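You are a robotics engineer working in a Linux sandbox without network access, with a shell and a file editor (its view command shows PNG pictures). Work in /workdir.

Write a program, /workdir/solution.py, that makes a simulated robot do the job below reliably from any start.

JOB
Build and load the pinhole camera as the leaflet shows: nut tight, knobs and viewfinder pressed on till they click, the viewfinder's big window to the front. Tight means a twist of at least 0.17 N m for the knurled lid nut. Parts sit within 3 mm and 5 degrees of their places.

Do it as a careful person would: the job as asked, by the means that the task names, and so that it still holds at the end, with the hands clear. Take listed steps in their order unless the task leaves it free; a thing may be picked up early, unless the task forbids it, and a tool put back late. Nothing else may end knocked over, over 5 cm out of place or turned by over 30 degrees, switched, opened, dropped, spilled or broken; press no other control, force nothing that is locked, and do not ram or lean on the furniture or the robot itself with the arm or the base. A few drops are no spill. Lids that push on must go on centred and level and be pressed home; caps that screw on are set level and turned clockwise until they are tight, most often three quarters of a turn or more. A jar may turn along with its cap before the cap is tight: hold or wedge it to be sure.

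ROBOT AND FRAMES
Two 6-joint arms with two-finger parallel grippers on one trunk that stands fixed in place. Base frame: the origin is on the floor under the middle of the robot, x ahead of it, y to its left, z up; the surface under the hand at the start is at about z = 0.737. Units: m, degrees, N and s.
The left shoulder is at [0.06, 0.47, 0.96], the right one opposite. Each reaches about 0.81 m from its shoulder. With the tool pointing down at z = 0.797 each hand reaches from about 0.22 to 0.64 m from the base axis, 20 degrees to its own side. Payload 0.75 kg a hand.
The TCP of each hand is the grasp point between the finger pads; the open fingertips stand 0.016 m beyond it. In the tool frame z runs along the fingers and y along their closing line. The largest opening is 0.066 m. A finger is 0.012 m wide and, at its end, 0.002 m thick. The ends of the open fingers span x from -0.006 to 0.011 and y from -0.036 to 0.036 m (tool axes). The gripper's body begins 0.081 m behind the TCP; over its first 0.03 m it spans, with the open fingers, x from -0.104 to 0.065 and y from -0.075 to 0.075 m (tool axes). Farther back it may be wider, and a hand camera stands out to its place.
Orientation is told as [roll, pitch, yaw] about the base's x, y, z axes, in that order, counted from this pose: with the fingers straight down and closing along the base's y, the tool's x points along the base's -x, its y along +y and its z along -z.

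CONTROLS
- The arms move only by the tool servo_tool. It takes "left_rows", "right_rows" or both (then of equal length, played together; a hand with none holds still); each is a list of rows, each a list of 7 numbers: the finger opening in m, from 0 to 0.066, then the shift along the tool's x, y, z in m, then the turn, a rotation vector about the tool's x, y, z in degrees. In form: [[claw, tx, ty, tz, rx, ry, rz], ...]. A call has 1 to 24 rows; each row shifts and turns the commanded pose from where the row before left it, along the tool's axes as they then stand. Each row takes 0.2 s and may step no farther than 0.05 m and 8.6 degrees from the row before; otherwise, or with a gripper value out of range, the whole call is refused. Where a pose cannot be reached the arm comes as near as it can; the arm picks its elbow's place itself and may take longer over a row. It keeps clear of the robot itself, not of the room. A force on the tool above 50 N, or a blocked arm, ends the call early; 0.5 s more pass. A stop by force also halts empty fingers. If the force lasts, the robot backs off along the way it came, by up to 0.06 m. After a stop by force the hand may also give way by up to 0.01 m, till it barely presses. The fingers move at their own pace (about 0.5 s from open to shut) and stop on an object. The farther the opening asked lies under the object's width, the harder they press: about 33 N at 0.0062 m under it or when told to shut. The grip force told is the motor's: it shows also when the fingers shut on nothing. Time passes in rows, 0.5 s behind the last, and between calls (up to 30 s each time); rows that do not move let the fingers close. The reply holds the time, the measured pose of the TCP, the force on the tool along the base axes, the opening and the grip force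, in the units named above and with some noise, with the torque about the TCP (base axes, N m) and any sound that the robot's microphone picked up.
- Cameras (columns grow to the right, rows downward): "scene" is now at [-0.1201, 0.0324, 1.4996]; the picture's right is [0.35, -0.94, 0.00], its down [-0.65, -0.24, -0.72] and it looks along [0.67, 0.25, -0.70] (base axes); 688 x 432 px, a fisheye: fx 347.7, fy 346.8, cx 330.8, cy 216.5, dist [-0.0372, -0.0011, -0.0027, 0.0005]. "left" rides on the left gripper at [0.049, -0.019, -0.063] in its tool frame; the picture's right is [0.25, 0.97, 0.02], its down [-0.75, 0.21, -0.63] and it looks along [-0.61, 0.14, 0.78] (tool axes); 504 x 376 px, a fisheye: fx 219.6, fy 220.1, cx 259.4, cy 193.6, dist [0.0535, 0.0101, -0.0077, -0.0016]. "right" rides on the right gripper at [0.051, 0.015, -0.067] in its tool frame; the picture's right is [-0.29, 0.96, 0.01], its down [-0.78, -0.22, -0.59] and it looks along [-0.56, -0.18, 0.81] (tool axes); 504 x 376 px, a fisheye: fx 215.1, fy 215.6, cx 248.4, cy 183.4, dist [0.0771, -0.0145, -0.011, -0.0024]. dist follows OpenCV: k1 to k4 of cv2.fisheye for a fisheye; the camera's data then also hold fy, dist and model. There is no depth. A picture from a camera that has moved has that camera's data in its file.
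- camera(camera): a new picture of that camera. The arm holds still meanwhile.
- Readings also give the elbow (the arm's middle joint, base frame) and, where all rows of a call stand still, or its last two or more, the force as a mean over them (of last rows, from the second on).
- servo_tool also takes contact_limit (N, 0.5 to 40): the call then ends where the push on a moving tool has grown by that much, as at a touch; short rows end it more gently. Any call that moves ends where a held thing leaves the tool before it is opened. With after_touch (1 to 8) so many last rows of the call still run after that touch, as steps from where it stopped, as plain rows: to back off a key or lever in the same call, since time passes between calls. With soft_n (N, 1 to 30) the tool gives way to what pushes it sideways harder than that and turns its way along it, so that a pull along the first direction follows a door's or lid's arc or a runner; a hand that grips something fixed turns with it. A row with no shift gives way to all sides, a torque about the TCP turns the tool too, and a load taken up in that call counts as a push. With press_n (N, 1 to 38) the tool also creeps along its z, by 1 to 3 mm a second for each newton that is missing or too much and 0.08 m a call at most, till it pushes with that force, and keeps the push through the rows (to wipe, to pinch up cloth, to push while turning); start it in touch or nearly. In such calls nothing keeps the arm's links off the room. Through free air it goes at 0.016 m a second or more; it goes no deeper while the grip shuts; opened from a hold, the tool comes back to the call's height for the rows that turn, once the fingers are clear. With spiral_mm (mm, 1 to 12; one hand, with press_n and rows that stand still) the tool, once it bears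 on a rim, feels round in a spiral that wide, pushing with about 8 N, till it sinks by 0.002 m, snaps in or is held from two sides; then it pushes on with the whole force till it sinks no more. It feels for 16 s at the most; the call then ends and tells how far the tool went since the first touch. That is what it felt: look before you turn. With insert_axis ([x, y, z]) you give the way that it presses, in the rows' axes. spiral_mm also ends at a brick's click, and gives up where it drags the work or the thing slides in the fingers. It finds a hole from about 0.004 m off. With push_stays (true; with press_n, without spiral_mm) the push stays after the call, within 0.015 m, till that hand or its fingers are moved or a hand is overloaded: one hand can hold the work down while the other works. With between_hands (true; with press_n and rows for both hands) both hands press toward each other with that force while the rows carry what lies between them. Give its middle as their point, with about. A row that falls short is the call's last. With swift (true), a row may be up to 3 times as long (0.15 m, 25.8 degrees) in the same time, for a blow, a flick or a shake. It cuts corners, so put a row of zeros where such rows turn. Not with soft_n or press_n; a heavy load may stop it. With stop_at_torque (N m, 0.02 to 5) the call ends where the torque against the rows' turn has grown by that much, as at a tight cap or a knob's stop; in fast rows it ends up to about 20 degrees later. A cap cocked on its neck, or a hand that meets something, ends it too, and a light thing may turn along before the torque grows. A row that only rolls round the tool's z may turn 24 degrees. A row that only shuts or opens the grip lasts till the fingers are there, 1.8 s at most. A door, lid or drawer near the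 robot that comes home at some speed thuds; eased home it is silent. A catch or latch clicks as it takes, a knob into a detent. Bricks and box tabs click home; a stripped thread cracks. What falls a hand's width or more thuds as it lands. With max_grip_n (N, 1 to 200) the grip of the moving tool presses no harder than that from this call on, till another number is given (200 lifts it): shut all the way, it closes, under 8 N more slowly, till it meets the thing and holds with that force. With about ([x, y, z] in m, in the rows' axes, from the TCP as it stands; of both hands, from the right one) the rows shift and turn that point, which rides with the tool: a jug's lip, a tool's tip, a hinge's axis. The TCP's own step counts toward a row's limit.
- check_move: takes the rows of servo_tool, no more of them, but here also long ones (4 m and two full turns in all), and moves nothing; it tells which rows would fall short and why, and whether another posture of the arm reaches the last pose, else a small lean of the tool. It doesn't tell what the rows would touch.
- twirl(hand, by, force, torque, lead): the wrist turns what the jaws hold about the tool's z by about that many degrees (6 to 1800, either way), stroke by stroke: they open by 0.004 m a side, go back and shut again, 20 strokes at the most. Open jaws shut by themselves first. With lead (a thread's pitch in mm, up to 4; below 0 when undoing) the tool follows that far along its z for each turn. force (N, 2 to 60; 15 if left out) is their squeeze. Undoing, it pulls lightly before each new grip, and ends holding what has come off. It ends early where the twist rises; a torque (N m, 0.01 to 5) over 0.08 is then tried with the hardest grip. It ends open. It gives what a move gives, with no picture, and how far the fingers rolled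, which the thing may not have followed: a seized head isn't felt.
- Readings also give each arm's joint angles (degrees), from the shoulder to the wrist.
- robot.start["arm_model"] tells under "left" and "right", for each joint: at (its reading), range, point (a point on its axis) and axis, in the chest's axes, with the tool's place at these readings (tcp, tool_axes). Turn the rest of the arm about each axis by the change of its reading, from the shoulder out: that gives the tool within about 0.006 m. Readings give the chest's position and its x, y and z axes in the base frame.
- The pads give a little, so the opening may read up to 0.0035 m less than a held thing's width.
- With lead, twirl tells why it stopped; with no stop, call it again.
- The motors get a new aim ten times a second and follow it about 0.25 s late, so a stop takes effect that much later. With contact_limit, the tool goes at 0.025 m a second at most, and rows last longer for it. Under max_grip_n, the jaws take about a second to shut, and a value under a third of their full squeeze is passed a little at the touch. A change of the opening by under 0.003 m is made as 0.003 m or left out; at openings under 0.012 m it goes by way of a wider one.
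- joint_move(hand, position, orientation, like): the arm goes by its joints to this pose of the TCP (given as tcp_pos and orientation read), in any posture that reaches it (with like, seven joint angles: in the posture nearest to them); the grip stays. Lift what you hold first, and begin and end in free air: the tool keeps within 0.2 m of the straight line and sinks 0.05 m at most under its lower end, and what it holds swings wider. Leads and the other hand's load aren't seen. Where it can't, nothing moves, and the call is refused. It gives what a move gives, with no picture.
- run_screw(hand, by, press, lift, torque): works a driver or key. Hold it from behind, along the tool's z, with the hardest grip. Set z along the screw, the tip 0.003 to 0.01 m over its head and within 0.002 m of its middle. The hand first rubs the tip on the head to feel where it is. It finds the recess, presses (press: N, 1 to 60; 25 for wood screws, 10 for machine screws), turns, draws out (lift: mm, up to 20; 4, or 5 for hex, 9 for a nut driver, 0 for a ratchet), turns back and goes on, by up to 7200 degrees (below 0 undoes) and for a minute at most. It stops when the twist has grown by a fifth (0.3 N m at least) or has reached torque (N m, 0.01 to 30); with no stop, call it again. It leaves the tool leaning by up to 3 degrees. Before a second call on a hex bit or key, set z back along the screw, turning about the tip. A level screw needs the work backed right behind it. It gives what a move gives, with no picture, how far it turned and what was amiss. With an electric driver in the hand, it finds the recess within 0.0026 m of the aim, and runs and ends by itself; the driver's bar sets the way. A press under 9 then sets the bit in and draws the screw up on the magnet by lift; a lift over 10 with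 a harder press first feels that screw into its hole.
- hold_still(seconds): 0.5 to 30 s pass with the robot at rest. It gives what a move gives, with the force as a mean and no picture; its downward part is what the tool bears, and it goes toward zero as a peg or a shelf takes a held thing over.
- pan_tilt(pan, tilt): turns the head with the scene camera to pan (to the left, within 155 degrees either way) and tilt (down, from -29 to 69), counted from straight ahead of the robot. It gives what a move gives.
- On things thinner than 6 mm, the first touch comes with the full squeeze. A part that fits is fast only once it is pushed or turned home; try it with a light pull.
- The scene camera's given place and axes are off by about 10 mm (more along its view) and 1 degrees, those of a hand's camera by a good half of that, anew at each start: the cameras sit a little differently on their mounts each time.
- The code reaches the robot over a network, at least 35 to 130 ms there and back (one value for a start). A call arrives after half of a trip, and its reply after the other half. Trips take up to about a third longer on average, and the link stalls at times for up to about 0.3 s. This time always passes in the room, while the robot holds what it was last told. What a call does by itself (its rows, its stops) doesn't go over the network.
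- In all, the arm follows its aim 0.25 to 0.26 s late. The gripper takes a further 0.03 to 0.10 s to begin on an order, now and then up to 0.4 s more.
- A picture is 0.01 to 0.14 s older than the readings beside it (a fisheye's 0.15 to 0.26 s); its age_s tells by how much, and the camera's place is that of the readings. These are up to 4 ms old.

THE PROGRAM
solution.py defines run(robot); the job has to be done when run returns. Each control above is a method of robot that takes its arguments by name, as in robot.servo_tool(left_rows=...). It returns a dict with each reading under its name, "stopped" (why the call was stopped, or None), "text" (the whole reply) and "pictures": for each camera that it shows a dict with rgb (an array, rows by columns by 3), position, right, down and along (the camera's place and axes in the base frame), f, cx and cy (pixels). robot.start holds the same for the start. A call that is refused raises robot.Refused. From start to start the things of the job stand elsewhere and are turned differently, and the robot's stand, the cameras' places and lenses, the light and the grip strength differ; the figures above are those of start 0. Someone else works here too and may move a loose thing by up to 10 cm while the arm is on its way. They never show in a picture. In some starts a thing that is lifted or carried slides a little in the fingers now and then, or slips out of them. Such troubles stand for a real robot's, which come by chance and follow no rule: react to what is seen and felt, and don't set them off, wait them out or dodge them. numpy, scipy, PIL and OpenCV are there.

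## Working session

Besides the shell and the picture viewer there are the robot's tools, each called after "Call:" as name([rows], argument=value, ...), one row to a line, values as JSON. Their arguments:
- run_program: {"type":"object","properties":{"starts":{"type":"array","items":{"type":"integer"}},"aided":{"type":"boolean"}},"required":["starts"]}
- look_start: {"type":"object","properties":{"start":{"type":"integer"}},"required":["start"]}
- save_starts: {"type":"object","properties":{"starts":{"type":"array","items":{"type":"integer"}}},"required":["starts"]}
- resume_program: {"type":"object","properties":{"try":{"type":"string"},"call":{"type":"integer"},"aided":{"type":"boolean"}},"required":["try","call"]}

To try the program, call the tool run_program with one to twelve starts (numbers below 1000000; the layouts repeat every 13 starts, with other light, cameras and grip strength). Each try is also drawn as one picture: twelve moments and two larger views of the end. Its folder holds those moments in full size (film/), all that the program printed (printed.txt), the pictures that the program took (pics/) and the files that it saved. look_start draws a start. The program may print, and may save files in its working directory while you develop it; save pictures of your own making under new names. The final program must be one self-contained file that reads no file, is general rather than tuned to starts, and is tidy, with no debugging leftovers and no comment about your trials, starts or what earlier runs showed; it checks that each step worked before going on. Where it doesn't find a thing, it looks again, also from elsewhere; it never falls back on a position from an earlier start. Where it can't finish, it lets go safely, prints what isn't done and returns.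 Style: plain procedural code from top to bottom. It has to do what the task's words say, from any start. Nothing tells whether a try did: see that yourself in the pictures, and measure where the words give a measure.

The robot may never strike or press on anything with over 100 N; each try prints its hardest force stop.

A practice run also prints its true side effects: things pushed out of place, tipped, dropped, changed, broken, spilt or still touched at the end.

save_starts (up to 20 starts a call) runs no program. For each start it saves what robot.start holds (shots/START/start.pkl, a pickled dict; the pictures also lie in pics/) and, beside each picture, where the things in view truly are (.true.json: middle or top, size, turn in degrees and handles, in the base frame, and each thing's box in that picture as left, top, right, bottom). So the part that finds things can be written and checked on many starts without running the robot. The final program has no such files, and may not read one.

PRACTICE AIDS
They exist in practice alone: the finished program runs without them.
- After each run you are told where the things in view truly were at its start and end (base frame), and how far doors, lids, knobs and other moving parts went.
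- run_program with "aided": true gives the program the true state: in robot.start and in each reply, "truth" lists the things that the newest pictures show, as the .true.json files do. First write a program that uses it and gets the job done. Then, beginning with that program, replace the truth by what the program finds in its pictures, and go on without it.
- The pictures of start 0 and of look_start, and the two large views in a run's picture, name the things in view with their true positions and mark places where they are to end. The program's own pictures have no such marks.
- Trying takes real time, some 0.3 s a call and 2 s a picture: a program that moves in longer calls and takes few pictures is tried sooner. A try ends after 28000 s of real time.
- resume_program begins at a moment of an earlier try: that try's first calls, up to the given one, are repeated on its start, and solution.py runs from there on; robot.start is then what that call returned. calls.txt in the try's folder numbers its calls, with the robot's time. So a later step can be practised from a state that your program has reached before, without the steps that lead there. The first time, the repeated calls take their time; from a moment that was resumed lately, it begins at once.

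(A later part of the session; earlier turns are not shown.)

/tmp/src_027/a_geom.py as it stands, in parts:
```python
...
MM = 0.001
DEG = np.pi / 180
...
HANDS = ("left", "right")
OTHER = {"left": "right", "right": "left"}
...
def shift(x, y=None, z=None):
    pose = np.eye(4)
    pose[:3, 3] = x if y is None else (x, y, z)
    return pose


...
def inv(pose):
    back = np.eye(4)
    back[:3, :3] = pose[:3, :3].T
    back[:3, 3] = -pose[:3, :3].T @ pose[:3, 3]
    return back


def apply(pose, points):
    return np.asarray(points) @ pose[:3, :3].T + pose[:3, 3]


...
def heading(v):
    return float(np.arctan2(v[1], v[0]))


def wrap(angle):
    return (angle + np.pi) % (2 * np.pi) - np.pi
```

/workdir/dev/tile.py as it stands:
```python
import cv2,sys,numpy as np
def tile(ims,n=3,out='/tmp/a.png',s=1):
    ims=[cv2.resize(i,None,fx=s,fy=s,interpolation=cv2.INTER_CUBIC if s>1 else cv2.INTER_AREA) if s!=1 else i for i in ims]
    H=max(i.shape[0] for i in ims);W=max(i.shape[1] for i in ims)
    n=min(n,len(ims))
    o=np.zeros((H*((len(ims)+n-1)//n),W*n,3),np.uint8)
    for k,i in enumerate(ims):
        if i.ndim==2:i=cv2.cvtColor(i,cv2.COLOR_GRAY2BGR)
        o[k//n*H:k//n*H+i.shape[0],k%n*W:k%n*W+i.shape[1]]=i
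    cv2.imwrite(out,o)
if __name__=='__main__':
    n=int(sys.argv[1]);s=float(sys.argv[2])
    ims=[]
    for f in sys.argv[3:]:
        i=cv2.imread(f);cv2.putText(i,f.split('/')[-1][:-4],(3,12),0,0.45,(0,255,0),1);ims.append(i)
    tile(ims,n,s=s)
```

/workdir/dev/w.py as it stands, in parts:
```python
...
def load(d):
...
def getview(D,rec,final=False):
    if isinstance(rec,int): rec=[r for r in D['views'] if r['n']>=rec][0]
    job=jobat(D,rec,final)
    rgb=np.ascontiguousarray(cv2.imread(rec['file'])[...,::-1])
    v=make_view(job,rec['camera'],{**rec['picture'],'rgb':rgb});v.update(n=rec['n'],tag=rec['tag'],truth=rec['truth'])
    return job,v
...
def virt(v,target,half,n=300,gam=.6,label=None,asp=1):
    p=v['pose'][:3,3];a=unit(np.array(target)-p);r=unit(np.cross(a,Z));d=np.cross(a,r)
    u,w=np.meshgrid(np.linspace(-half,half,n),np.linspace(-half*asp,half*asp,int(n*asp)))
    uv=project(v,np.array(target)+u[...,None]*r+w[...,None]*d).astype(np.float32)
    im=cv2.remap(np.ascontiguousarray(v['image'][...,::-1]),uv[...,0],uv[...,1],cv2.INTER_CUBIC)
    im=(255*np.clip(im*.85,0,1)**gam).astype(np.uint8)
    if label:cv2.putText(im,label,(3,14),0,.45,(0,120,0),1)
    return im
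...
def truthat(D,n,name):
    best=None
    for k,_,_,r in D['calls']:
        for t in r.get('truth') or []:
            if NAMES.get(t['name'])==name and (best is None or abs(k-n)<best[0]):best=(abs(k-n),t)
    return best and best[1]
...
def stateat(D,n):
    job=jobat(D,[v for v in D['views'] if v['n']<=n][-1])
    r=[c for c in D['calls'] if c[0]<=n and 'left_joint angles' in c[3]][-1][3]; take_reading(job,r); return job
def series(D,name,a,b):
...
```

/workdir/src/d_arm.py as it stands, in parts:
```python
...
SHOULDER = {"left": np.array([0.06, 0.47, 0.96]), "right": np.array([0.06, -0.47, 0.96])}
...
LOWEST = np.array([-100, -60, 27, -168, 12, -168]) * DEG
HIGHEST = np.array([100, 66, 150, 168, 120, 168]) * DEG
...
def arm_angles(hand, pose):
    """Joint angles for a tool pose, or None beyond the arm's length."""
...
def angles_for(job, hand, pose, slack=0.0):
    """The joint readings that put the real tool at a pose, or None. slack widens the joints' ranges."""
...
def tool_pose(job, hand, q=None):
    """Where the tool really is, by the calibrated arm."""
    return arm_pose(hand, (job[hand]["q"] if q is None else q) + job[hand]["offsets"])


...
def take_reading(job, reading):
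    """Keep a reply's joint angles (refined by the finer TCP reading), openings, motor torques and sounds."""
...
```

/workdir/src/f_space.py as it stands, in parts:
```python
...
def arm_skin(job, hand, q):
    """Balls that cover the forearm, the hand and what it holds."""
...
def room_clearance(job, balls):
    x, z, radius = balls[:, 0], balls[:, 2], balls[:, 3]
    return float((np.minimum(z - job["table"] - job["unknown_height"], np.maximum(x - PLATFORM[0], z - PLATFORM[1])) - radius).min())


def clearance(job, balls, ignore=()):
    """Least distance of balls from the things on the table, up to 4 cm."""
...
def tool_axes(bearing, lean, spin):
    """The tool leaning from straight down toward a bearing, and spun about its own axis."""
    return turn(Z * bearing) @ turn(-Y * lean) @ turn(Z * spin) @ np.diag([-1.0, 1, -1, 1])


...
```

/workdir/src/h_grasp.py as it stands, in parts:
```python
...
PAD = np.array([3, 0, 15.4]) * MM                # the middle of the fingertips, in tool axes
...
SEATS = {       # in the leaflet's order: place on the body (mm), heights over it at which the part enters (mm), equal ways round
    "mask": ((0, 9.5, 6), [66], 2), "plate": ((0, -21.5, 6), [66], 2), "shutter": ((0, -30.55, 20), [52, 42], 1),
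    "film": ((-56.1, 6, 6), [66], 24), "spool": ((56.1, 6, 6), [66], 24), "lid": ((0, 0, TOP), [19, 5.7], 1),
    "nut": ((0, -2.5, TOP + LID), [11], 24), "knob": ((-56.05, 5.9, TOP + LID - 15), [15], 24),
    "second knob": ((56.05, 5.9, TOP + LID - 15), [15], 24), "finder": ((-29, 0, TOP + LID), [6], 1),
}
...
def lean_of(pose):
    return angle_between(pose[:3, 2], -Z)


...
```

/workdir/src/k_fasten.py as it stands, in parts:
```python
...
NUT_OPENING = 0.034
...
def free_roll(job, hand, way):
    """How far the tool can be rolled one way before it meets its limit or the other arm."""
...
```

```bash
cd /workdir && ./n 028_42 410 481 'place (spool|body 0.[7-9])' | cut -c1-90; echo; ./n 028_44 400 450 | cut -c1-90; echo;  ./n 028_47 1160 1207 | cut -c1-100
```

```text
410 closed spool 22.4 25.1 [-0.9 -1.1 -0.6]
411 seat spool right True 0.015
420 sight 3 0.815 [0.6 -1.5 -0.8 0.9 0.7 -0.1]
425 hover 4.97 [0.2 0.2 0 0 -0.1 0]
426 rub -4.03 [0.6 0.5 -0.1] -1.61
433 sight 3 0.721 [0 0.3 -0.6 -0.2 0.1 0]
433 entered [1.6 -1.4 60.9 -1.6 -0.5 0.2] 66.2
436 lower 49.7 [0 0.3 51 -0.1 -0.1 -0.1] -2.46
437 lower 38.8 [0.4 -0.3 40.2 -0.1 -0.2 0.1] -2.55
438 lower 27.9 [0.7 -0.2 29.1 -0.1 -0.2 -0.1] -2.57
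439 lower 17 [0.7 0.1 17.5 -0.1 -0.3 0] -2.63
452 rub 0.431 [0.3 -0.4 0.5] -2.71
453 rub 1.01 [-0.6 -2.3 0.4] -3.4
454 rub 0.245 [0.7 -0.1 -1.2] -3.06
455 rub 0.344 [0.8 -0.1 1.3] -2.69
456 rub 0.327 [0.8 -0.1 0.9] -2.8
457 rub 0.461 [1.4 0.7 -0.8] -3.1
458 rub 1.2 [-1.4 -2 -1.8] -4.16
459 rub 0.103 [-0.8 0.3 3] -4.09
460 rub 0.701 [0.8 0.8 1.9] -3.28
461 rub 0.859 [-2.3 -2 3.9] -4.22
462 rub 1.47 [2.3 -2.8 -0.6] -3.58
468 rub 0.125 [0.6 -0.1 -0.1] -2.87
469 rub 0.26 [-0.1 0.3 0] -4.16
470 rub 0.219 [0.8 1.3 1] -3.22
471 rub 0.449 [0 0.2 -0.6] -3.67
472 rub 0.53 [0 -0.9 0.1] -3.93
473 rub 0.17 [-0.1 -0.5 1.9] -4.72
474 rub 0.39 [0.8 -0.4 1.4] -2.87
475 rub 0.686 [0.8 -2.1 1.2] -3.87
476 rub 1.06 [2.5 -2.3 0.9] -3.6
477 rub 0.118 [0.4 -2.2 -3.3] -5.64
478 rub 0.579 [-0.6 -3.1 1.8] -4.78
480 forget spool None

406 sight 3 0.855 [0.3 0 -0.8 0.6 0.2 -0.1]
408 hover 4.39 [0.4 0.2 0 0.1 0.2 0.1]
409 rub -3.7 [-0.5 1 0.1] -2.45
416 sight 3 0.9 [0.5 -0.4 -0.8 0.1 0.6 0]
416 entered [-1.3 -1 55.7 -0.1 0.1 -0.1] 63.3
419 lower 46 [0.3 0.6 46.4 -0.1 0 -0.2] -2.3
420 lower 36.3 [0.3 0.8 36.2 -0.1 0 -0.1] -2.45
421 lower 26.7 [0.3 0.6 26.6 -0.1 0 0.1] -2.43
422 lower 17 [-0.4 0.4 17.1 -0.2 0 0] -2.37
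431 place body 0.907 256 [-0.5 -0.3 -0.1] [-0.1 0.1 -0.5]
437 rub 5.7 [-1.2 0.5 0.1] -6.28
438 rub 5.6 [-1.1 0.3 0.5] -5.75
439 rub 5.59 [-0.8 0 -0.1] -6
440 rub 5.65 [-1.8 0.4 -1.7] -7.75
441 rub 5.4 [-2 1 1] -7.96
442 rub 0.798 [1.7 0.9 0.6] -5.22
443 rub 0.47 [0.9 1.7 -1.9] -5.92
444 rub 0.805 [-1.3 0.8 0.8] -3.29
445 rub 2.05 [-2.6 2.2 3.1] -5.46
446 rub 0.428 [-1.3 0.4 1.5] -2.8
447 rub -0.359 [-2.4 2.1 -1.4] -6.82
450 place body 0.911 281 [-0.6 -4.7 2.2] [1.7 0.1 1.1]
450 FITTED film TRUE off [-1.7 0.1 -7.9] yaw -128 tilt 2
450 fetch spool left 1.01 14.9

1162 down 0.406 [0.2 -0.4]
1164 closed finder 24.8 25.9 [0.7 -0.3 0.4]
1165 seat finder left True 0
1174 sight 3 0.735 [1.3 -0.4 -1.9 -0.5 -0.6 -1.8]
1182 hover 5.7 [0.6 -0.4 0 0.1 0.1 0]
1183 rub -4.14 [-0.8 0.3 0.1] -2.69
1190 sight 3 0.622 [0 -1 0.4 1.1 0.3 -1]
1190 entered [-0.6 -0.5 1 -1.1 0.4 1] 5.97
1194 rub -1.89 [1.1 -0.9 -1] 0.663
1195 press 3 [-0.1 -0.4 2.5] [-27.8 0.7 87.2]
1196 press 6 [-2.1 2.7 5.7] [-28.3 0.8 87.1]
1197 press 9 [-0.8 1.1 9.6] [-28.3 0.9 86.9]
1198 press 12 [0.5 -1.7 15.3] [-28 0.9 87]
1199 press 15 [3.5 -6.2 18.9] [-28 0.9 86.9]
1200 press 18 [1.4 -2.8 21.3] [-28.1 0.9 86.9]
1201 REPLY servo_tool {'heard': 'snap'}
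1201 press 21 [-1.3 0.9 23.6] [-28.1 0.8 85.8]
1206 place body 0.811 493 [-0.4 1.1 -0.2] [0 0.1 0.3]
1206 FITTED finder TRUE off [0.7 -0.1 0.3] yaw 4 tilt 0
1207 cpu 102
```

```bash
cd /workdir && cat > dev/calls.py <<'EOF'
exec(open('/workdir/dev/w.py').read())
D=load(sys.argv[1]);h=sys.argv[2];a,b=int(sys.argv[3]),int(sys.argv[4]);job=stateat(D,a);B=job['places'].get('body',np.eye(4))
for k,nm,kw,r in D['calls']:
    if a<=k<=b and h+'_rows' in kw:
        take_reading(job,r);T=inv(B)@tool_pose(job,h)
        print(k,len(kw[h+'_rows']),' '.join('%.1f'%x for x in apply(T,PAD)/MM),'| t',' '.join('%.1f'%x for x in job[h]['torques'][:3]),'| w %.0f'%(job[h]['width']/MM),(r['stopped'] or '')[:20],r.get('heard',''))
print('lean',lean_of(T)/DEG,T[:3,2],T[:3,1],'q',job[h]['q']/DEG,'scale',job['scale'])
if len(sys.argv)>5:series(D,sys.argv[5],a,b+40)
EOF
python3 dev/calls.py 028_44 right 421 449 film; ./n 028_44 386 400 | grep seat
```

```text
397 seat film left True 0.015Traceback (most recent call last):
  File "/workdir/dev/calls.py", line 7, in <module>
    print('lean',lean_of(T)/DEG,T[:3,2],T[:3,1],'q',job[h]['q']/DEG,'scale',job['scale'])
                         ^
NameError: name 'T' is not defined
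```

```bash
cd /workdir && python3 dev/calls.py 028_44 left 421 449 film; cat > /tmp/t.py <<'EOF'
exec(open('/workdir/dev/w.py').read())
D=load('028_44');ims=[]
for n in (431,450,470,512):
    job,v=getview(D,n);B=job['places']['body'];ims.append(virt(v,apply(B,np.array([-50,0,60])*MM),.06,280,label=str(v['n'])))
tile(ims,4);series(D,'film',450,600)
for k in (400,431,450,470,512,540,570,640):t=truthat(D,k,'body');print(k,t['centre'],t['yaw'],t['tilt'],end='; ')
EOF
python3 /tmp/t.py
```

```text
421 8 -55.4 9.9 83.9 | t -0.1 -2.4 -1.8 | w 22  
422 8 -56.0 9.7 74.4 | t -0.1 -2.4 -1.8 | w 22  
423 4 -55.5 8.5 71.9 | t -0.3 -2.0 -1.8 | w 22  
424 4 -55.6 8.5 71.4 | t 0.1 -1.9 -1.8 | w 22  
425 4 -55.6 8.5 71.4 | t -0.0 -1.6 -1.7 | w 22  
426 4 -55.3 10.0 72.2 | t -0.5 -1.8 0.4 | w 22  
427 4 -55.9 9.6 71.9 | t -0.7 -1.9 0.7 | w 22  
428 2 -55.8 10.2 74.0 | t 0.2 -4.0 -1.7 | w 31  
429 12 -56.0 10.0 106.6 | t 0.1 4.4 2.4 | w 31  
430 2 -55.8 9.6 107.1 | t -0.2 4.4 2.5 | w 66  
432 2 -55.5 9.5 108.1 | t -0.2 4.2 2.1 | w 14  
433 18 -55.2 4.8 77.7 | t 0.1 -2.4 -1.2 | w 14  
434 4 -53.6 5.0 75.9 | t 0.2 -2.6 -1.0 | w 14  
435 4 -52.9 5.2 75.9 | t 0.5 -3.3 -1.3 | w 14  
436 4 -52.3 6.0 75.9 | t 0.1 -2.9 0.7 | w 14  
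437 6 -51.0 6.9 75.9 | t 0.2 -6.3 -1.2 | w 15  
438 4 -51.2 6.8 75.8 | t -0.2 -5.7 -1.5 | w 14  
439 4 -51.6 6.6 75.7 | t -0.4 -6.0 -1.4 | w 14  
440 4 -51.0 7.5 75.8 | t 1.3 -7.7 -1.5 | w 15  
441 4 -50.5 7.5 75.6 | t 0.1 -8.0 -1.8 | w 14  
442 4 -52.9 3.9 70.9 | t -0.9 -5.2 -2.4 | w 14  
443 4 -52.0 4.4 70.6 | t 1.8 -5.9 -3.6 | w 13  
444 4 -52.2 6.8 71.0 | t 0.8 -3.3 0.0 | w 14  
445 4 -50.1 7.7 72.2 | t 1.8 -5.5 -1.6 | w 14  
446 4 -52.7 6.9 70.6 | t 0.6 -2.8 -1.7 | w 14  
447 4 -51.0 7.5 69.8 | t 2.3 -6.8 -3.9 | w 13  
448 12 -47.9 7.3 104.8 | t -0.4 4.4 1.8 | w 14  
449 2 -47.9 6.9 104.5 | t 0.2 0.1 -0.6 | w 66  
lean 38.95013594134139 [-0.3   0.55 -0.78] [-0.85 -0.52 -0.05] q [ 71.94  46.79  63.77 -34.03  89.33 126.13] scale 0.9593560786817761
421 [-0.6  -0.19 27.14] yaw -135 tilt 1; 422 [-1.57  0.07 17.14] yaw -135 tilt 1; 423 [-0.86 -1.15 14.14] yaw -135 tilt 0; 426 [-0.34  0.78 15.14] yaw -136 tilt 1; 427 [-1.57  0.07 14.14] yaw -135 tilt 1; 428 [0.62 0.52 6.14] yaw -129 tilt 1; 438 [0.62 0.52 6.14] yaw -130 tilt 1; 439 [0.62 0.52 6.14] yaw -129 tilt 1; 440 [0.62 0.52 6.14] yaw -130 tilt 1; 441 [0.88 1.48 6.14] yaw -130 tilt 1; 442 [0.62 0.52 0.14] yaw -131 tilt 0; 443 [ 0.37 -0.45  0.14] yaw -131 tilt 0; 444 [0.62 0.52 0.14] yaw -131 tilt 0; 445 [-1.12 -1.16 -5.86] yaw -131 tilt 4; 446 [-1.41 -2.12 -7.86] yaw -129 tilt 1; 447 [-1.12 -1.16 -7.86] yaw -128 tilt 2; 448 [-1.66  0.07 -7.86] yaw -128 tilt 2; 
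450 [-1.66  0.07 -7.86] yaw -128 tilt 2; 497 [-0.79  0.75 -7.86] yaw -129 tilt 2; 500 [-1.31  1.81 -7.86] yaw -128 tilt 2; 501 [-0.58  0.46 -7.86] yaw -127 tilt 2; 553 [-1.89 -0.07 -7.86] yaw -127 tilt 2; 554 [-0.39  1.41 -7.86] yaw -128 tilt 2; 555 [-0.39  1.41 -7.86] yaw -128 tilt 3; 556 [-0.39  1.41 -7.86] yaw -128 tilt 2; 562 [-1.31  1.81 -7.86] yaw -128 tilt 2; 
400 [0.324, -0.003, 0.785] -75.0 0; 431 [0.323, -0.003, 0.785] -75.0 0; 450 [0.323, -0.009, 0.787] -74.0 2; 470 [0.323, -0.009, 0.787] -74.0 2; 512 [0.316, -0.011, 0.787] -67.0 2; 540 [0.316, -0.011, 0.787] -67.0 2; 570 [0.315, -0.012, 0.787] -66.0 2; 640 [0.316, -0.012, 0.787] -67.0 2; 
```

View /tmp/a.png

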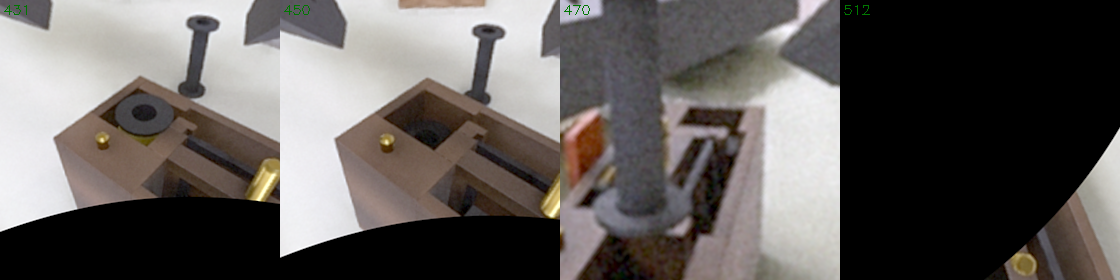

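```bash
cd /workdir && cat > /tmp/t.py <<'EOF'
exec(open('/workdir/dev/w.py').read())
for run,n in (('028_44',636),('028_45',570),('028_48',596),('028_50',661),('028_40',577),('028_47',651)):
    D=load(run);job=stateat(D,n);body,size=job['places']['body'],job['scale']*MM
    print(run,body[:2,3]/MM,round(heading(body[:,0])/DEG))
    for hand in HANDS:
        T=OTHER[hand];on=shift(np.array(SEATS["nut"][0])*size+6*MM*Z)@tool_axes(0,0,90*DEG)@shift(-PAD)
        job[T].update(q=angles_for(job,T,body@on),width=NUT_OPENING);job[hand]['width']=.056
        end=np.sign(apply(inv(body),SHOULDER[hand])[0]);out=[]
        for lean,spin in [(l,s) for s in (180,0) for l in (72,65,58,50)]:
            g=body@shift(np.array([62*end,0,48])*size)@tool_axes(heading(-end*X),lean*DEG,spin*DEG)@shift(-PAD)
            q,o=angles_for(job,hand,g),angles_for(job,hand,g@shift(-.04*Z))
            if q is None or o is None:
                a=[arm_angles(hand,x) for x in (g,g@shift(-.04*Z))];out.append('J'+''.join(sorted({str(i+1) for x in a if x is not None for i in np.flatnonzero((wrap(x-job[hand]['offsets'])<LOWEST)|(wrap(x-job[hand]['offsets'])>HIGHEST))})));continue
            b=arm_skin(job,hand,o);job[hand]['q']=q
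            out.append('%d/%d:%d'%(room_clearance(job,b)/MM,clearance(job,b)/MM,(free_roll(job,T,1)+free_roll(job,T,-1))/DEG))
        print('  ',hand,*out)
EOF
python3 /tmp/t.py
```

```text
028_44 [317.82  -7.6 ] -67
   left J4 J4 -19/17:330 -8/13:330 J46 J46 J6 4/12:180
   right -18/12:330 3/15:330 25/17:330 50/13:330 12/22:330 26/20:140 39/16:130 54/12:130
028_45 [323.92   8.73] -74
   left -22/22:320 -15/19:320 -1/16:320 7/12:270 J6 J6 3/15:159 8/11:159
   right -6/22:320 15/19:320 37/16:320 61/12:320 18/21:320 34/18:320 50/15:130 67/11:130
028_48 [327.64  -2.02] -72
   left -24/23:330 -15/20:330 -1/17:330 7/13:29 J6 J6 3/16:170 9/12:170
   right -8/-13:320 13/0:320 34/14:320 59/13:320 21/22:320 37/19:140 53/16:130 67/12:130
028_50 [263.97  -4.2 ] -75
   left -50/22:330 -41/20:330 -40/17:330 -33/13:330 J6 J6 J6 -23/11:109
   right -10/22:330 10/20:330 31/17:330 31/13:109 11/22:330 29/19:140 30/16:130 31/11:130
028_40 [328.48   4.33] -75
   left -13/22:330 -12/20:330 -4/17:330 11/13:330 J6 J6 -1/16:170 16/11:170
   right -9/22:320 11/20:320 33/17:320 58/13:320 18/22:320 35/19:140 51/16:130 68/11:130
028_47 [324.35   7.19] -74
   left -19/22:330 -18/20:330 -10/17:330 5/13:330 J6 -13/19:180 -7/16:170 10/11:170
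   right -10/-27:320 11/-16:320 32/3:320 57/13:320 24/2:320 39/19:140 53/16:130 68/11:130
```

```bash
cd /workdir && wc -l src/*.py && cat src/k_fasten.py src/m_main.py
```

```text
    79 src/a_geom.py
    97 src/b_shapes.py
   163 src/c_vision.py
   242 src/d_arm.py
   185 src/e_look.py
   237 src/f_space.py
   226 src/g_find.py
   250 src/gg_survey.py
   157 src/h_grasp.py
   276 src/i_handle.py
    66 src/ii_over.py
   182 src/j_seat.py
   175 src/k_fasten.py
   157 src/m_main.py
  2492 total
# ---------------------------------------------------------------- the nut and the parts that click on

NUT_TORQUE = 0.2                # N m beyond the wrist's friction, in three readings running: the 0.17 asked for and a margin
NUT_OPENING = 0.034


def reach_to(job, hand, goal, within=1.5 * MM):
    """Move the fingertips straight to a pose at any lean, correcting the miss a few times. Gives whether they got near."""
    glide(job, hand, goal, 0.006)
    for _ in range(8):
        miss = gap(tool_pose(job, hand) @ shift(PAD), goal @ shift(PAD))
        if length(miss[:3]) < within:
            break
        slopes = arm_jacobian(hand, job[hand]["q"] + job[hand]["offsets"], PAD) * np.repeat([1, 0.05], 3)[:, None]
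        step = np.linalg.solve(slopes.T @ slopes + np.diag([9e-3, 2e-2, 3e-3, 1e-4, 1e-4, 1e-5]), slopes.T @ (miss * np.repeat([1, 0.05], 3)))
        drive(job, hand, [job[hand]["q"] + step], joints=np.abs(step) * np.linalg.norm(slopes, axis=0) > 0.4 * within)
    note("  reach", miss / UNITS)
    return length(apply(goal, PAD) - apply(tool_pose(job, hand), PAD)) < 2.5 * within


def steady_body(job, hand):
    """Take hold of the body's nearer end, from the side. Gives whether the hand has it."""
    body, size = job["places"]["body"], job["scale"] * MM
    end = np.sign(apply(inv(body), SHOULDER[hand])[0])
    for lean, spin in [(lean, spin) for spin in (180, 0) for lean in (65, 58, 50, 44)]:
        grasp = shift(np.array([62 * end, 0, 48]) * size) @ tool_axes(heading(-end * X), lean * DEG, spin * DEG) @ shift(-PAD)
        outside = angles_for(job, hand, body @ grasp @ shift(-0.04 * Z))
        if angles_for(job, hand, body @ grasp) is None or outside is None or arm_clearance(job, hand, outside) < 5 * MM:
            continue
        if travel(job, hand, outside):
            update_place(job, [snap(job, hand)], "body")
            reach_to(job, hand, job["places"]["body"] @ grasp @ shift(-0.022 * Z))
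            reach_to(job, hand, job["places"]["body"] @ grasp, 2.5 * MM)
            set_claw(job, hand, 0)
            pause(job, hand, 2)
            note("  steady", lean, spin, job[hand]["width"] / MM)
            return abs(job[hand]["width"] - 55 * size) < 4 * MM
    return False


def leave_body(job, hand):
    if job[hand]["claw"] == 0:
        set_claw(job, hand, OPEN)
        glide(job, hand, tool_pose(job, hand) @ shift(-0.045 * Z), 0.006)


def twist(job, hand):
    """The torque with which the wrist turns the tool clockwise: the lesser of its reading and of what the joint's lag tells."""
    arm = job[hand]
    by_lag = SIDE[hand] * (arm["aim_q"] - arm["lead"] - arm["q"])[5] * STIFFNESS[5]
    return float(min(-tool_pose(job, hand)[:3, 2] @ job["reading"][hand + "_ft_torque"], by_lag))


def roll(job, hand, angle):
    """Turn the tool clockwise about the middle of its pads, with the wrist alone."""
    arm = job[hand]
    q, step = arm["aim_q"] + arm["offsets"], np.eye(6)[5] * SIDE[hand] * angle
    drift = apply(arm_pose(hand, q), PAD) - apply(arm_pose(hand, q + step), PAD)
    step[3:5] = np.linalg.lstsq(arm_jacobian(hand, q + step, PAD)[:2, 3:5], drift[:2], rcond=0.1)[0]
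    return send(job, hand, [arm["aim_q"] + step] * 2)


def free_roll(job, hand, way):
    """How far the tool can be rolled one way before it meets its limit or the other arm."""
    least = min(10 * MM, arms_apart(job, hand, job[hand]["q"]) - 2 * MM)
    for angle in np.arange(10, 350, 10) * DEG:
        turned = job[hand]["q"] + np.eye(6)[5] * SIDE[hand] * way * angle
        if turned[5] * SIDE[hand] * way > HIGHEST[5] or arms_apart(job, hand, turned) < least:
            break
    return angle - 10 * DEG


def has_nut(job, hand):
    return abs(job[hand]["width"] - 20.5 * MM * job["scale"]) < 2.8 * MM


def grip_nut(job, hand, level):
    """Roll the open hand back and take a new grip on the nut, with the fingertips at a height. Gives whether it has it."""
    roll(job, hand, -free_roll(job, hand, -1))
    pause(job, hand, 2)
    update_place(job, [snap(job, hand)], "body", 2)
    stud = apply(job["places"]["body"], np.array(SEATS["nut"][0]) * job["scale"] * MM)
    goal = shift(*stud[:2], level) @ tool_axes(heading(-tool_pose(job, hand)[:, 0]), 0, 0) @ shift(-PAD)
    settle(job, hand, goal, PAD, 0.9 * MM, 0, 1.2 * MM, 14)
    height, miss, _ = landing(job, hand, goal, PAD)
    note("  nut grip", height / MM, miss[:2] / MM)
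    if abs(height) < 2.2 * MM and length(miss[:2]) < 2.5 * MM:
        relax(job, hand)
        set_claw(job, hand, 0)
        pause(job, hand, 2)
    return has_nut(job, hand)


def turn_nut(job, hand, idle):
    """Turn the held nut clockwise till the twist rises or the wrist is at its end. Gives the angle, and the lasting twist."""
    room, turned, twists = free_roll(job, hand, 1), 0.0, [0.0] * 4
    while turned < room and has_nut(job, hand) and min(twists[-3:]) < 1.3 * NUT_TORQUE and min(twists[-5:]) < NUT_TORQUE:
        step = (1 if twists[-1] > 1.3 * NUT_TORQUE else 3 if twists[-1] > 0.5 * NUT_TORQUE or len(twists) < 6 else 9) * DEG
        if not roll(job, hand, min(step, room - turned + DEG)):
            break
        turned += step
        twists.append(twist(job, hand) - idle)
    note("  stroke", idle, turned / DEG, np.round(twists[-7:], 2) * 100, max(twists), job[hand]["width"] / MM)
    return turned, float(ndimage.minimum_filter(twists, 3, mode="constant").max())


def screw_down(job, hand):
    """From around the nut, screw it down stroke by stroke till two grips running find it tight. Gives whether they did."""
    rub_free = 4.8 * MM
    sink(job, hand, 12 * MM)
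    level = apply(tool_pose(job, hand), PAD)[2] + rub_free
    note("  lid felt", apply(inv(job["places"]["body"]) @ tool_pose(job, hand), PAD)[2] / MM - (TOP + LID) * job["scale"])
    sink(job, hand, -rub_free)
    roll(job, hand, -min(40 * DEG, free_roll(job, hand, -1)))
    idle = float(np.clip(np.mean([twist(job, hand) * roll(job, hand, 3 * DEG) for _ in range(10)][2:]), 0, 0.1))
    found_tight = 0
    for _ in range(14):
        if grip_nut(job, hand, level):
            turned, lasting = turn_nut(job, hand, idle)
            found_tight = found_tight * (turned < 45 * DEG) + (lasting > NUT_TORQUE)
        relax(job, hand)
        lost = job[hand]["width"] < 0.012
        set_claw(job, hand, NUT_OPENING)
        if lost or found_tight == 2:
            break
    return found_tight == 2


def tighten_nut(job):
    """Hold the body with one hand and screw the nut down with the other. Gives whether it is tight."""
    hand, helper = "right", "left"
    on_stud = shift(np.array(SEATS["nut"][0]) * job["scale"] * MM + 6 * MM * Z) @ tool_axes(0, 0, 90 * DEG) @ shift(-PAD)
    make_way(job, hand)
    views = look_round(job, hand, angles_for(job, hand, shift(0.03 * Z) @ job["places"]["body"] @ on_stud))
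    if not views or not update_place(job, views, "body"):
        forget(job, "body")
        return False
    tight = False
    if steady_body(job, helper) and update_place(job, [snap(job, hand)], "body"):
        set_claw(job, hand, NUT_OPENING)
        tight = come_down(job, hand, job["places"]["body"] @ on_stud) and screw_down(job, hand)
        rise(job, hand, 0.03)
        set_claw(job, hand, OPEN)
    leave_body(job, helper)
    note("TIGHT", tight, rel_truth(job, "nut"))
    return tight


def press(job, hand):
    """Push straight down with the fingertips, harder and harder, till something clicks or the push is as hard as any fit needs."""
    arm = job[hand]
    start = arm["aim_q"]
    lead = -arm_jacobian(hand, arm["q"] + arm["offsets"], PAD)[2] / STIFFNESS
    for force in range(3, 46, 3):
        went = send(job, hand, [start + lead * force] * 3, 0.006)
        note("   press", force, job["reading"].get(hand + "_mean force"), apply(inv(job["places"]["body"]) @ tool_pose(job, hand), PAD) / MM)
        if clicked(job) or not went or job["reading"][hand + "_mean force"][2] > 41:
            break
    relax(job, hand)


def press_on(job, hand, seat):
    """Press a knob or the viewfinder that has entered home, and let it go. Gives whether it clicked.

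    A knob that doesn't click may stand on the rim of its reel's socket: twisting it to and fro works the reel under it."""
    arm = job[hand]
    for attempt in range(4):
        for angle in (30, -30, 0) if attempt and arm["holds"] in KNOBS else ():
            glide(job, hand, tool_for(job, hand, seat @ turn(Z * angle * DEG), -2 * MM), 0.008, free=False)
        rub(job, hand, tool_for(job, hand, seat, 0 if attempt else 3 * MM), arm["held"][:3, 3], 0.4 * MM, 0, 5)
        press(job, hand)
        if clicked(job):
            let_go(job, hand)
            return True
    return False
# ---------------------------------------------------------------- the job

def choose_work_spot(job):
    """Where to build the camera: between the arms, and off the holders, which have to stay where they are."""
    holders = np.vstack([np.zeros((1, 4))] + [part_skin(job, name, job["places"][name]) for name in NESTS if name in job["places"]])
    for x, y in sorted(np.mgrid[0:0.13:0.02, -0.1:0.11:0.02].reshape(2, -1).T, key=length):
        job["work_spot"] = shift(0.33 + x, y, job["table"]) @ turn(Z * -75 * DEG)
        if not at_work_spot(job, holders):
            break


def body_goals(job):
    """Where to take the body, best first: to the work spot, near it, or if it has fallen over, with its stud toward an arm."""
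    body, spot = job["places"]["body"], job["work_spot"]
    goals = [shift(ahead * X) @ spun(spot, yaw * DEG) for ahead in (0, 0.06, 0.12) for yaw in (0, 45, -45, 180, 135, -135, 90, -90)]
    for hand in () if is_upright(job, "body") else HANDS:
        lying = spun(body, heading(SHOULDER[hand] - spot[:3, 3]) - heading(body[:, 2]))
        goals.append(shift((spot[:3, 3] - apply(lying, job["shapes"]["body"]["middle"])) * (1, 1, 0)) @ lying)
    return goals


def bring_body(job):
    """Clear the work spot and stand the body on it, turning it in stages if need be. Gives whether it is there."""
    empty = [hand for hand in HANDS if not job[hand]["holds"]]
    for attempt in range(16):
        if "body" in missing(job) or attempt and len(missing(job)) > job["not_found"]:
            survey(job)
        if "body" in missing(job):
            continue
        choose_work_spot(job)
        off = gap(job["places"]["body"], job["work_spot"])
        in_the_way = [name for name, pose in job["places"].items() if name in SEATS and at_work_spot(job, part_skin(job, name, pose))]
        plans = [(name, plan) for name in in_the_way for plan in [plan_grasp(job, name)] if plan]
        note("bring body", in_the_way, off / UNITS)
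        if plans:
            move_part(job, *plans[0], plans[0][1]["hand"])
        elif length(off[:2]) < 0.02 and length(off[3:]) < 8 * DEG:
            return True
        else:
            move_to(job, "body", [goal for goal in body_goals(job) if not crowded(job, "body", goal)])
        for hand in empty:
            free_hand(job, hand)
    return False


def has_body(job):
    """Whether the body is where it is believed to be, or can be found and brought back."""
    return "body" in job["places"] or bring_body(job)


def get_ready(job):
    """Calibrate on the body, find all parts and bring the body between the arms."""
    for hand in HANDS:
        park(job, hand)
    if not any(spot_body(job, pan) and study_body(job, FIRST_LOOKS) for pan in (0, 12, -12)):
        return False
    survey(job)
    return bring_body(job) and any(study_body(job, CLOSE_LOOKS) for _ in range(3))


def is_upright(job, name):
    up = job["places"][name][2, 2]
    return (abs(up) if name == "nut" else up) > 0.9


def suits(job, hand, name):
    """Whether a part's seat lies about as near to one arm as to the other, or nearer."""
    seat = apply(job["places"]["body"], np.array(SEATS[name][0]) * job["scale"] * MM)
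    return length(seat - SHOULDER[hand]) < length(seat - SHOULDER[OTHER[hand]]) + 0.03


def fetch(job, name):
    """Take the next step toward holding a part in a grip that suits its seat."""
    plan = plan_grasp(job, name, lambda hand, grasp: seating_cost(job, hand, name, grasp))
    if not plan and (holder_of(job, name) or not is_upright(job, name)):
        takes = {hand: top_grasps(job, OTHER[hand], name) for hand in HANDS}
        plan = plan_grasp(job, name, lambda hand, grasp: 0 if plan_meeting(job, hand, name, grasp, takes[hand])[0] < np.inf else np.inf)
    if plan:
        note("fetch", name, plan["hand"], float(plan["cost"]), lean_of(job["places"][name] @ plan["pose"]) / DEG)
        return pick(job, name, plan)
    plan = not holder_of(job, name) and plan_grasp(job, name)
    if not plan:
        if not holder_of(job, name):
            rake(job, name)
        return forget(job, name)
    fitter = plan["hand"] if is_upright(job, name) else OTHER[plan["hand"]]
    return move_part(job, name, plan, plan["hand"] if suits(job, fitter, name) else OTHER[plan["hand"]])


def assign_knobs(job):
    """The knobs are alike: give one that must be passed across, to turn it over, the seat on the taking hand's side."""
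    if all(name in job["places"] for name in KNOBS):
        lying = [name for name in KNOBS if not is_upright(job, name)]
        if len(lying) == 1 and suits(job, nearest_first(job["places"][lying[0]][:3, 3])[0], lying[0]):
            job["places"].update(zip(KNOBS, [job["places"][name] for name in KNOBS[::-1]]))


def seat_part(job, hand):
    """Bring the held part home, or to the other hand if this grip doesn't suit. Gives whether it is home."""
    name = job[hand]["holds"]
    _, seat, drop = best_seating(job, hand, name, grasp_of(job, hand), 5 * DEG)
    note("seat", name, hand, seat is not None, drop)
    if seat is None:
        if not hand_over(job, hand):
            free_hand(job, hand)
        return False
    if not enter(job, hand, seat):
        return False
    park(job, OTHER[hand])
    if name in DROPPED_IN:
        return drop_in(job, hand, seat, drop)
    return press_on(job, hand, seat) if name in PRESSED_ON else lay_on(job, hand, seat, (6 if name == "nut" else 3.3) * MM)


def fit_part(job, name):
    """Find a part, take it and fit it, going back a step where one fails. Gives whether it is fitted."""
    assign_knobs(job)
    for _ in range(16):
        if not has_body(job):
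            break
        for hand in HANDS:
            if job[hand]["holds"] and not still_holds(job, hand):
                free_hand(job, hand)
        holding = [hand for hand in HANDS if job[hand]["holds"] == name]
        if not holding and name not in job["places"]:
            survey(job)
        elif not holding:
            fetch(job, name)
        elif seat_part(job, holding[0]):
            job["fitted"].append(name)
            set_scale(job, job["scale"])
            update_place(job, [snap(job, holding[0])], "body")
            note("FITTED", name, rel_truth(job, name))
            return True
    return False


def run(robot):
    job = new_job(robot)
    to_do = [f"fit the {name}" for name in SEATS]
    to_do.insert(to_do.index("fit the nut") + 1, "tighten the nut")
    try:
        for name in SEATS if get_ready(job) else ():
            if not fit_part(job, name):
                break
            to_do.remove(f"fit the {name}")
            if name == "nut":
                if not any(has_body(job) and tighten_nut(job) for _ in range(3)):
                    break
                to_do.remove("tighten the nut")
    except robot.Refused as refusal:
        print("The robot refused a move:", refusal)
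    for hand in HANDS:
        free_hand(job, hand)
    for hand in HANDS * 2:
        park(job, hand)
    print("Not done: " + ", ".join(to_do) + "." if to_do else "The camera is built and loaded.")
```

```bash
cd /workdir && cat src/j_seat.py
```

```text
# ---------------------------------------------------------------- guiding a held part into its seat

def body_in(job, view):
    """The body's pose as one view shows it, or None."""
    body = job["places"]["body"]
    found = refit(job, [view], "body", body, freedom(body, (3, 3, 2), (0.5, 0.5, 2), TOP * MM * Z))
    return found["pose"] if found["share"] > SEEN and found["count"] * found["share"] > 70 else None


def against_body(job, hand, views):
    """Place the body by some views, and shift each view so that it agrees with that place. Needs two views that show it.

    If none of two or more does, the body is taken as missing."""
    before = job["places"]["body"]
    seen = [(view, body) for view in views if view for body in [body_in(job, view)] if body is not None]
    if not seen and sum(view is not None for view in views) > 1:
        forget(job, "body")
    if len(seen) < 2:
        return []
    weights = [10 if view["camera"] == hand else 1 for view, _ in seen]
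    job["places"]["body"] = moved(before, np.average([gap(before, body) for _, body in seen], 0, weights))
    return [{**view, "pose": job["places"]["body"] @ inv(body) @ view["pose"]} for view, body in seen]


def sight(job, hand, point):
    """Measure how the held part lies against the body, in two pictures that the other hand takes from different sides."""
    arm, other = job[hand], OTHER[hand]
    outward = heading(point - SHOULDER[other])
    now = heading(point - apply(tool_pose(job, other), job[other]["mount"][:3, 3]))
    bearings = sorted((outward + SIDE[other] * side * DEG for side in (-10, 70)), key=lambda bearing: abs(wrap(bearing - now)))
    views = [snap(job, hand)] if arm["width"] > 0.012 else []
    views += [look_at(job, other, point, 0.15, 30 * DEG, bearing, (), 0.016) for bearing in bearings]
    views = against_body(job, hand, views)
    if not views:
        note("  sight: too few views")
        return False
    tool = tool_pose(job, hand)
    pose = tool @ arm["held"]
    steps = freedom(pose, (2, 2, 2), (2.5, 3, 1), apply(inv(arm["held"]), PAD), tool[:3, :3])
    fits = [refit(job, views, arm["holds"], pose, share * steps, 0.65, tries) for share, tries in ((0.3, 1), (1, 16))]
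    found = max(fits, key=lambda fit: fit["share"] - 0.004 * length(np.linalg.solve(steps, gap(pose, fit["pose"]))) ** 2)
    note("  sight", len(views), found["share"], gap(arm["held"], inv(tool) @ found["pose"]) / UNITS)
    if found["share"] > SEEN:
        arm["held"] = inv(tool) @ found["pose"]
    return found["share"] > SEEN


def tool_for(job, hand, seat, height):
    """The tool pose that holds the part at a height over its seat."""
    return job["places"]["body"] @ shift(height * Z) @ seat @ inv(job[hand]["held"])


def rub(job, hand, goal, point, spread, depth, tries=10):
    """Bear lightly on what is under a point of the tool and rub about till it has sunk by a depth. Gives whether it has."""
    sink(job, hand, landing(job, hand, goal, point)[0] + depth + 2.3 * MM)
    for attempt in range(tries + 1):
        height, miss, slopes = landing(job, hand, goal, point)
        note("   rub", height / MM, (miss / UNITS)[[0, 1, 5]], job[hand]["torques"][1])
        if height < -depth or attempt == tries:
            return height < -depth
        step = wrist_step(slopes, miss + job["dice"].uniform(-1.7, 1.7, 6) * spread * (1 + attempt / 10) * (1, 1, 0, 0, 0, 20))
        step += np.sign(step) * job["dice"].uniform(0.1 * DEG, 0.35 * DEG, 6)
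        step[1] = -(height + depth + 2.3 * MM + 0.2 * MM * attempt) / slopes[2, 1]
        drive(job, hand, [job[hand]["q"] + step], joints=step != 0, free=False)


def feel_in(job, hand, goal, point, spread):
    """Land the held part on the mouth of its seat a few times till it drops in. Gives whether it did.

    A reel swivels in the fingers when its foot is dragged, so it is rubbed less and landed more often."""
    landings, rubs = (5, 2) if job[hand]["holds"] in REELS else (3, 8)
    for number in range(landings):
        aim = moved(goal, job["dice"].normal(size=6) * spread * min(0.4 + number, 2) * (1, 1, 0, 0, 0, 5))
        settle(job, hand, aim, point, 0.5 * MM, 6 * MM, 3 * MM, 12)
        note("   hover", landing(job, hand, goal, point)[0] / MM, landing(job, hand, goal, point)[1] / UNITS)
        if rub(job, hand, aim, point, spread, 2.2 * MM, rubs):
            return True
        sink(job, hand, landing(job, hand, goal, point)[0] - 6 * MM)
    return False


def off_seat(job, hand, seat):
    """The step from its seat to where the held part is, in the body's axes."""
    return gap(seat, inv(job["places"]["body"]) @ tool_pose(job, hand) @ job[hand]["held"])


def clicked(job):
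    return any(word in sound for sound in job["sounds"] for word in ("snap", "click"))


def enter(job, hand, seat):
    """Carry the held part to its seat, or lift it out of that, and get its foot in. Gives whether it is seen or heard to be in."""
    arm, name = job[hand], job[hand]["holds"]
    entries = np.array(SEATS[name][1]) * job["scale"] * MM
    mouth = apply(job["places"]["body"], seat[:3, 3] + (entries[0] + 0.008) * Z)
    job["sounds"] = []
    for attempt in range(4):
        off = off_seat(job, hand, seat)
        if length(off[:2]) < 0.015:
            rise(job, hand, entries[0] + 0.012 - off[2])
        make_way(job, hand)
        if not travel(job, hand, angles_for(job, hand, tool_for(job, hand, seat, entries[0] + 0.014), 5 * DEG)) or not still_holds(job, hand):
            break
        settle(job, hand, tool_for(job, hand, seat, entries[0]), arm["held"][:3, 3], 3 * MM, 11 * MM, 4 * MM)
        if sight(job, hand, mouth):
            settle(job, hand, tool_for(job, hand, seat, entries[0]), arm["held"][:3, 3], 2 * MM, 10 * MM, 4 * MM)
            if all(feel_in(job, hand, tool_for(job, hand, seat, entry), arm["held"][:3, 3], (0.3 + 0.2 * attempt) * MM) for entry in entries):
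                sink(job, hand, off_seat(job, hand, seat)[2] - entries[-1] + 7 * MM)
                if name in PRESSED_ON and clicked(job) or seen_in(job, hand, seat, mouth, entries[-1]):
                    return True
        if "body" not in job["places"] or attempt == 3:
            forget(job, "body")
            break
    return False


def seen_in(job, hand, seat, mouth, entry):
    """Whether a new look shows the held part in line with its seat and well below the height at which it enters."""
    sight(job, hand, mouth)
    if "body" not in job["places"] or not still_holds(job, hand):
        return False
    off = off_seat(job, hand, seat)
    note("  entered", off / UNITS, entry / MM)
    return length(off[:2]) < 4 * MM and length(off[3:5]) < 6 * DEG and off[2] < entry - min(3.5 * MM, 0.3 * entry)


def lower(job, hand, seat, height):
    """Slide the held part down to a height over its seat, rubbing where it sticks. Gives whether it got there."""
    start = off_seat(job, hand, seat)[2]
    for level in np.linspace(start, height, int(abs(start - height) / 0.011) + 2)[1:]:
        glide(job, hand, tool_for(job, hand, seat, level), 0.003, free=False)
        note("  lower", level / MM, off_seat(job, hand, seat) / UNITS, job[hand]["torques"][1])
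        if off_seat(job, hand, seat)[2] > level + 5 * MM:
            if not rub(job, hand, tool_for(job, hand, seat, level + 5 * MM), job[hand]["held"][:3, 3], 0.5 * MM, 0):
                return False
    return True


def tamp(job, hand, name, tool):
    """Push a part that was let go in its seat down with the fingertips. Gives by how much its top is felt to be too high."""
    top = np.array(SEATS[name][0]) * job["scale"] * MM + job["shapes"][name]["high"] * Z
    aside = 16 * MM * np.sign(apply(inv(job["places"]["body"]), SHOULDER[hand])[0]) * X * (name == "mask")
    goal = shift(apply(job["places"]["body"], top + aside + 2 * MM * Z) - apply(tool, PAD)) @ tool
    goal = shift(5 * MM * np.sin(lean_of(tool)) * Z) @ goal
    set_claw(job, hand, 0 if name in SLIDES else 0.014)
    for _ in range(2):
        glide(job, hand, shift(8 * MM * Z) @ goal, 0.004, free=False)
        settle(job, hand, goal, PAD, MM, 7 * MM, 4 * MM, 6)
        rub(job, hand, goal, PAD, MM, 0)
        proud = landing(job, hand, goal, PAD)[0]
        rise(job, hand, 0.035)
        if proud <= 0:
            break
    set_claw(job, hand, OPEN)
    return proud


def drop_in(job, hand, seat, drop):
    """Lower a slide or a reel that has entered, let it go just over its seat and see that it is down."""
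    arm, name = job[hand], job[hand]["holds"]
    if not lower(job, hand, seat, drop + 2 * MM):
        return False
    tool = tool_for(job, hand, seat, drop)
    if name in REELS:
        settle(job, hand, tool, apply(arm["held"], job["shapes"][name]["high"] * Z), 0.5 * MM, MM, 2 * MM)
    let_go(job, hand, 0.04 - 0.5 * drop)
    update_place(job, [snap(job, hand)], "body")
    proud = tamp(job, hand, name, tool)
    if proud > 0:
        job["places"][name] = job["places"]["body"] @ shift((proud + 2 * MM) * Z) @ seat
    return proud <= 0


def lay_on(job, hand, seat, height):
    """Let a part that has entered down to less than a height over its seat, and leave it there."""
    if not rub(job, hand, tool_for(job, hand, seat, height), job[hand]["held"][:3, 3], 0.5 * MM, 0):
        return False
    let_go(job, hand)
    return True


UNITS = np.repeat([MM, DEG], 3)
```

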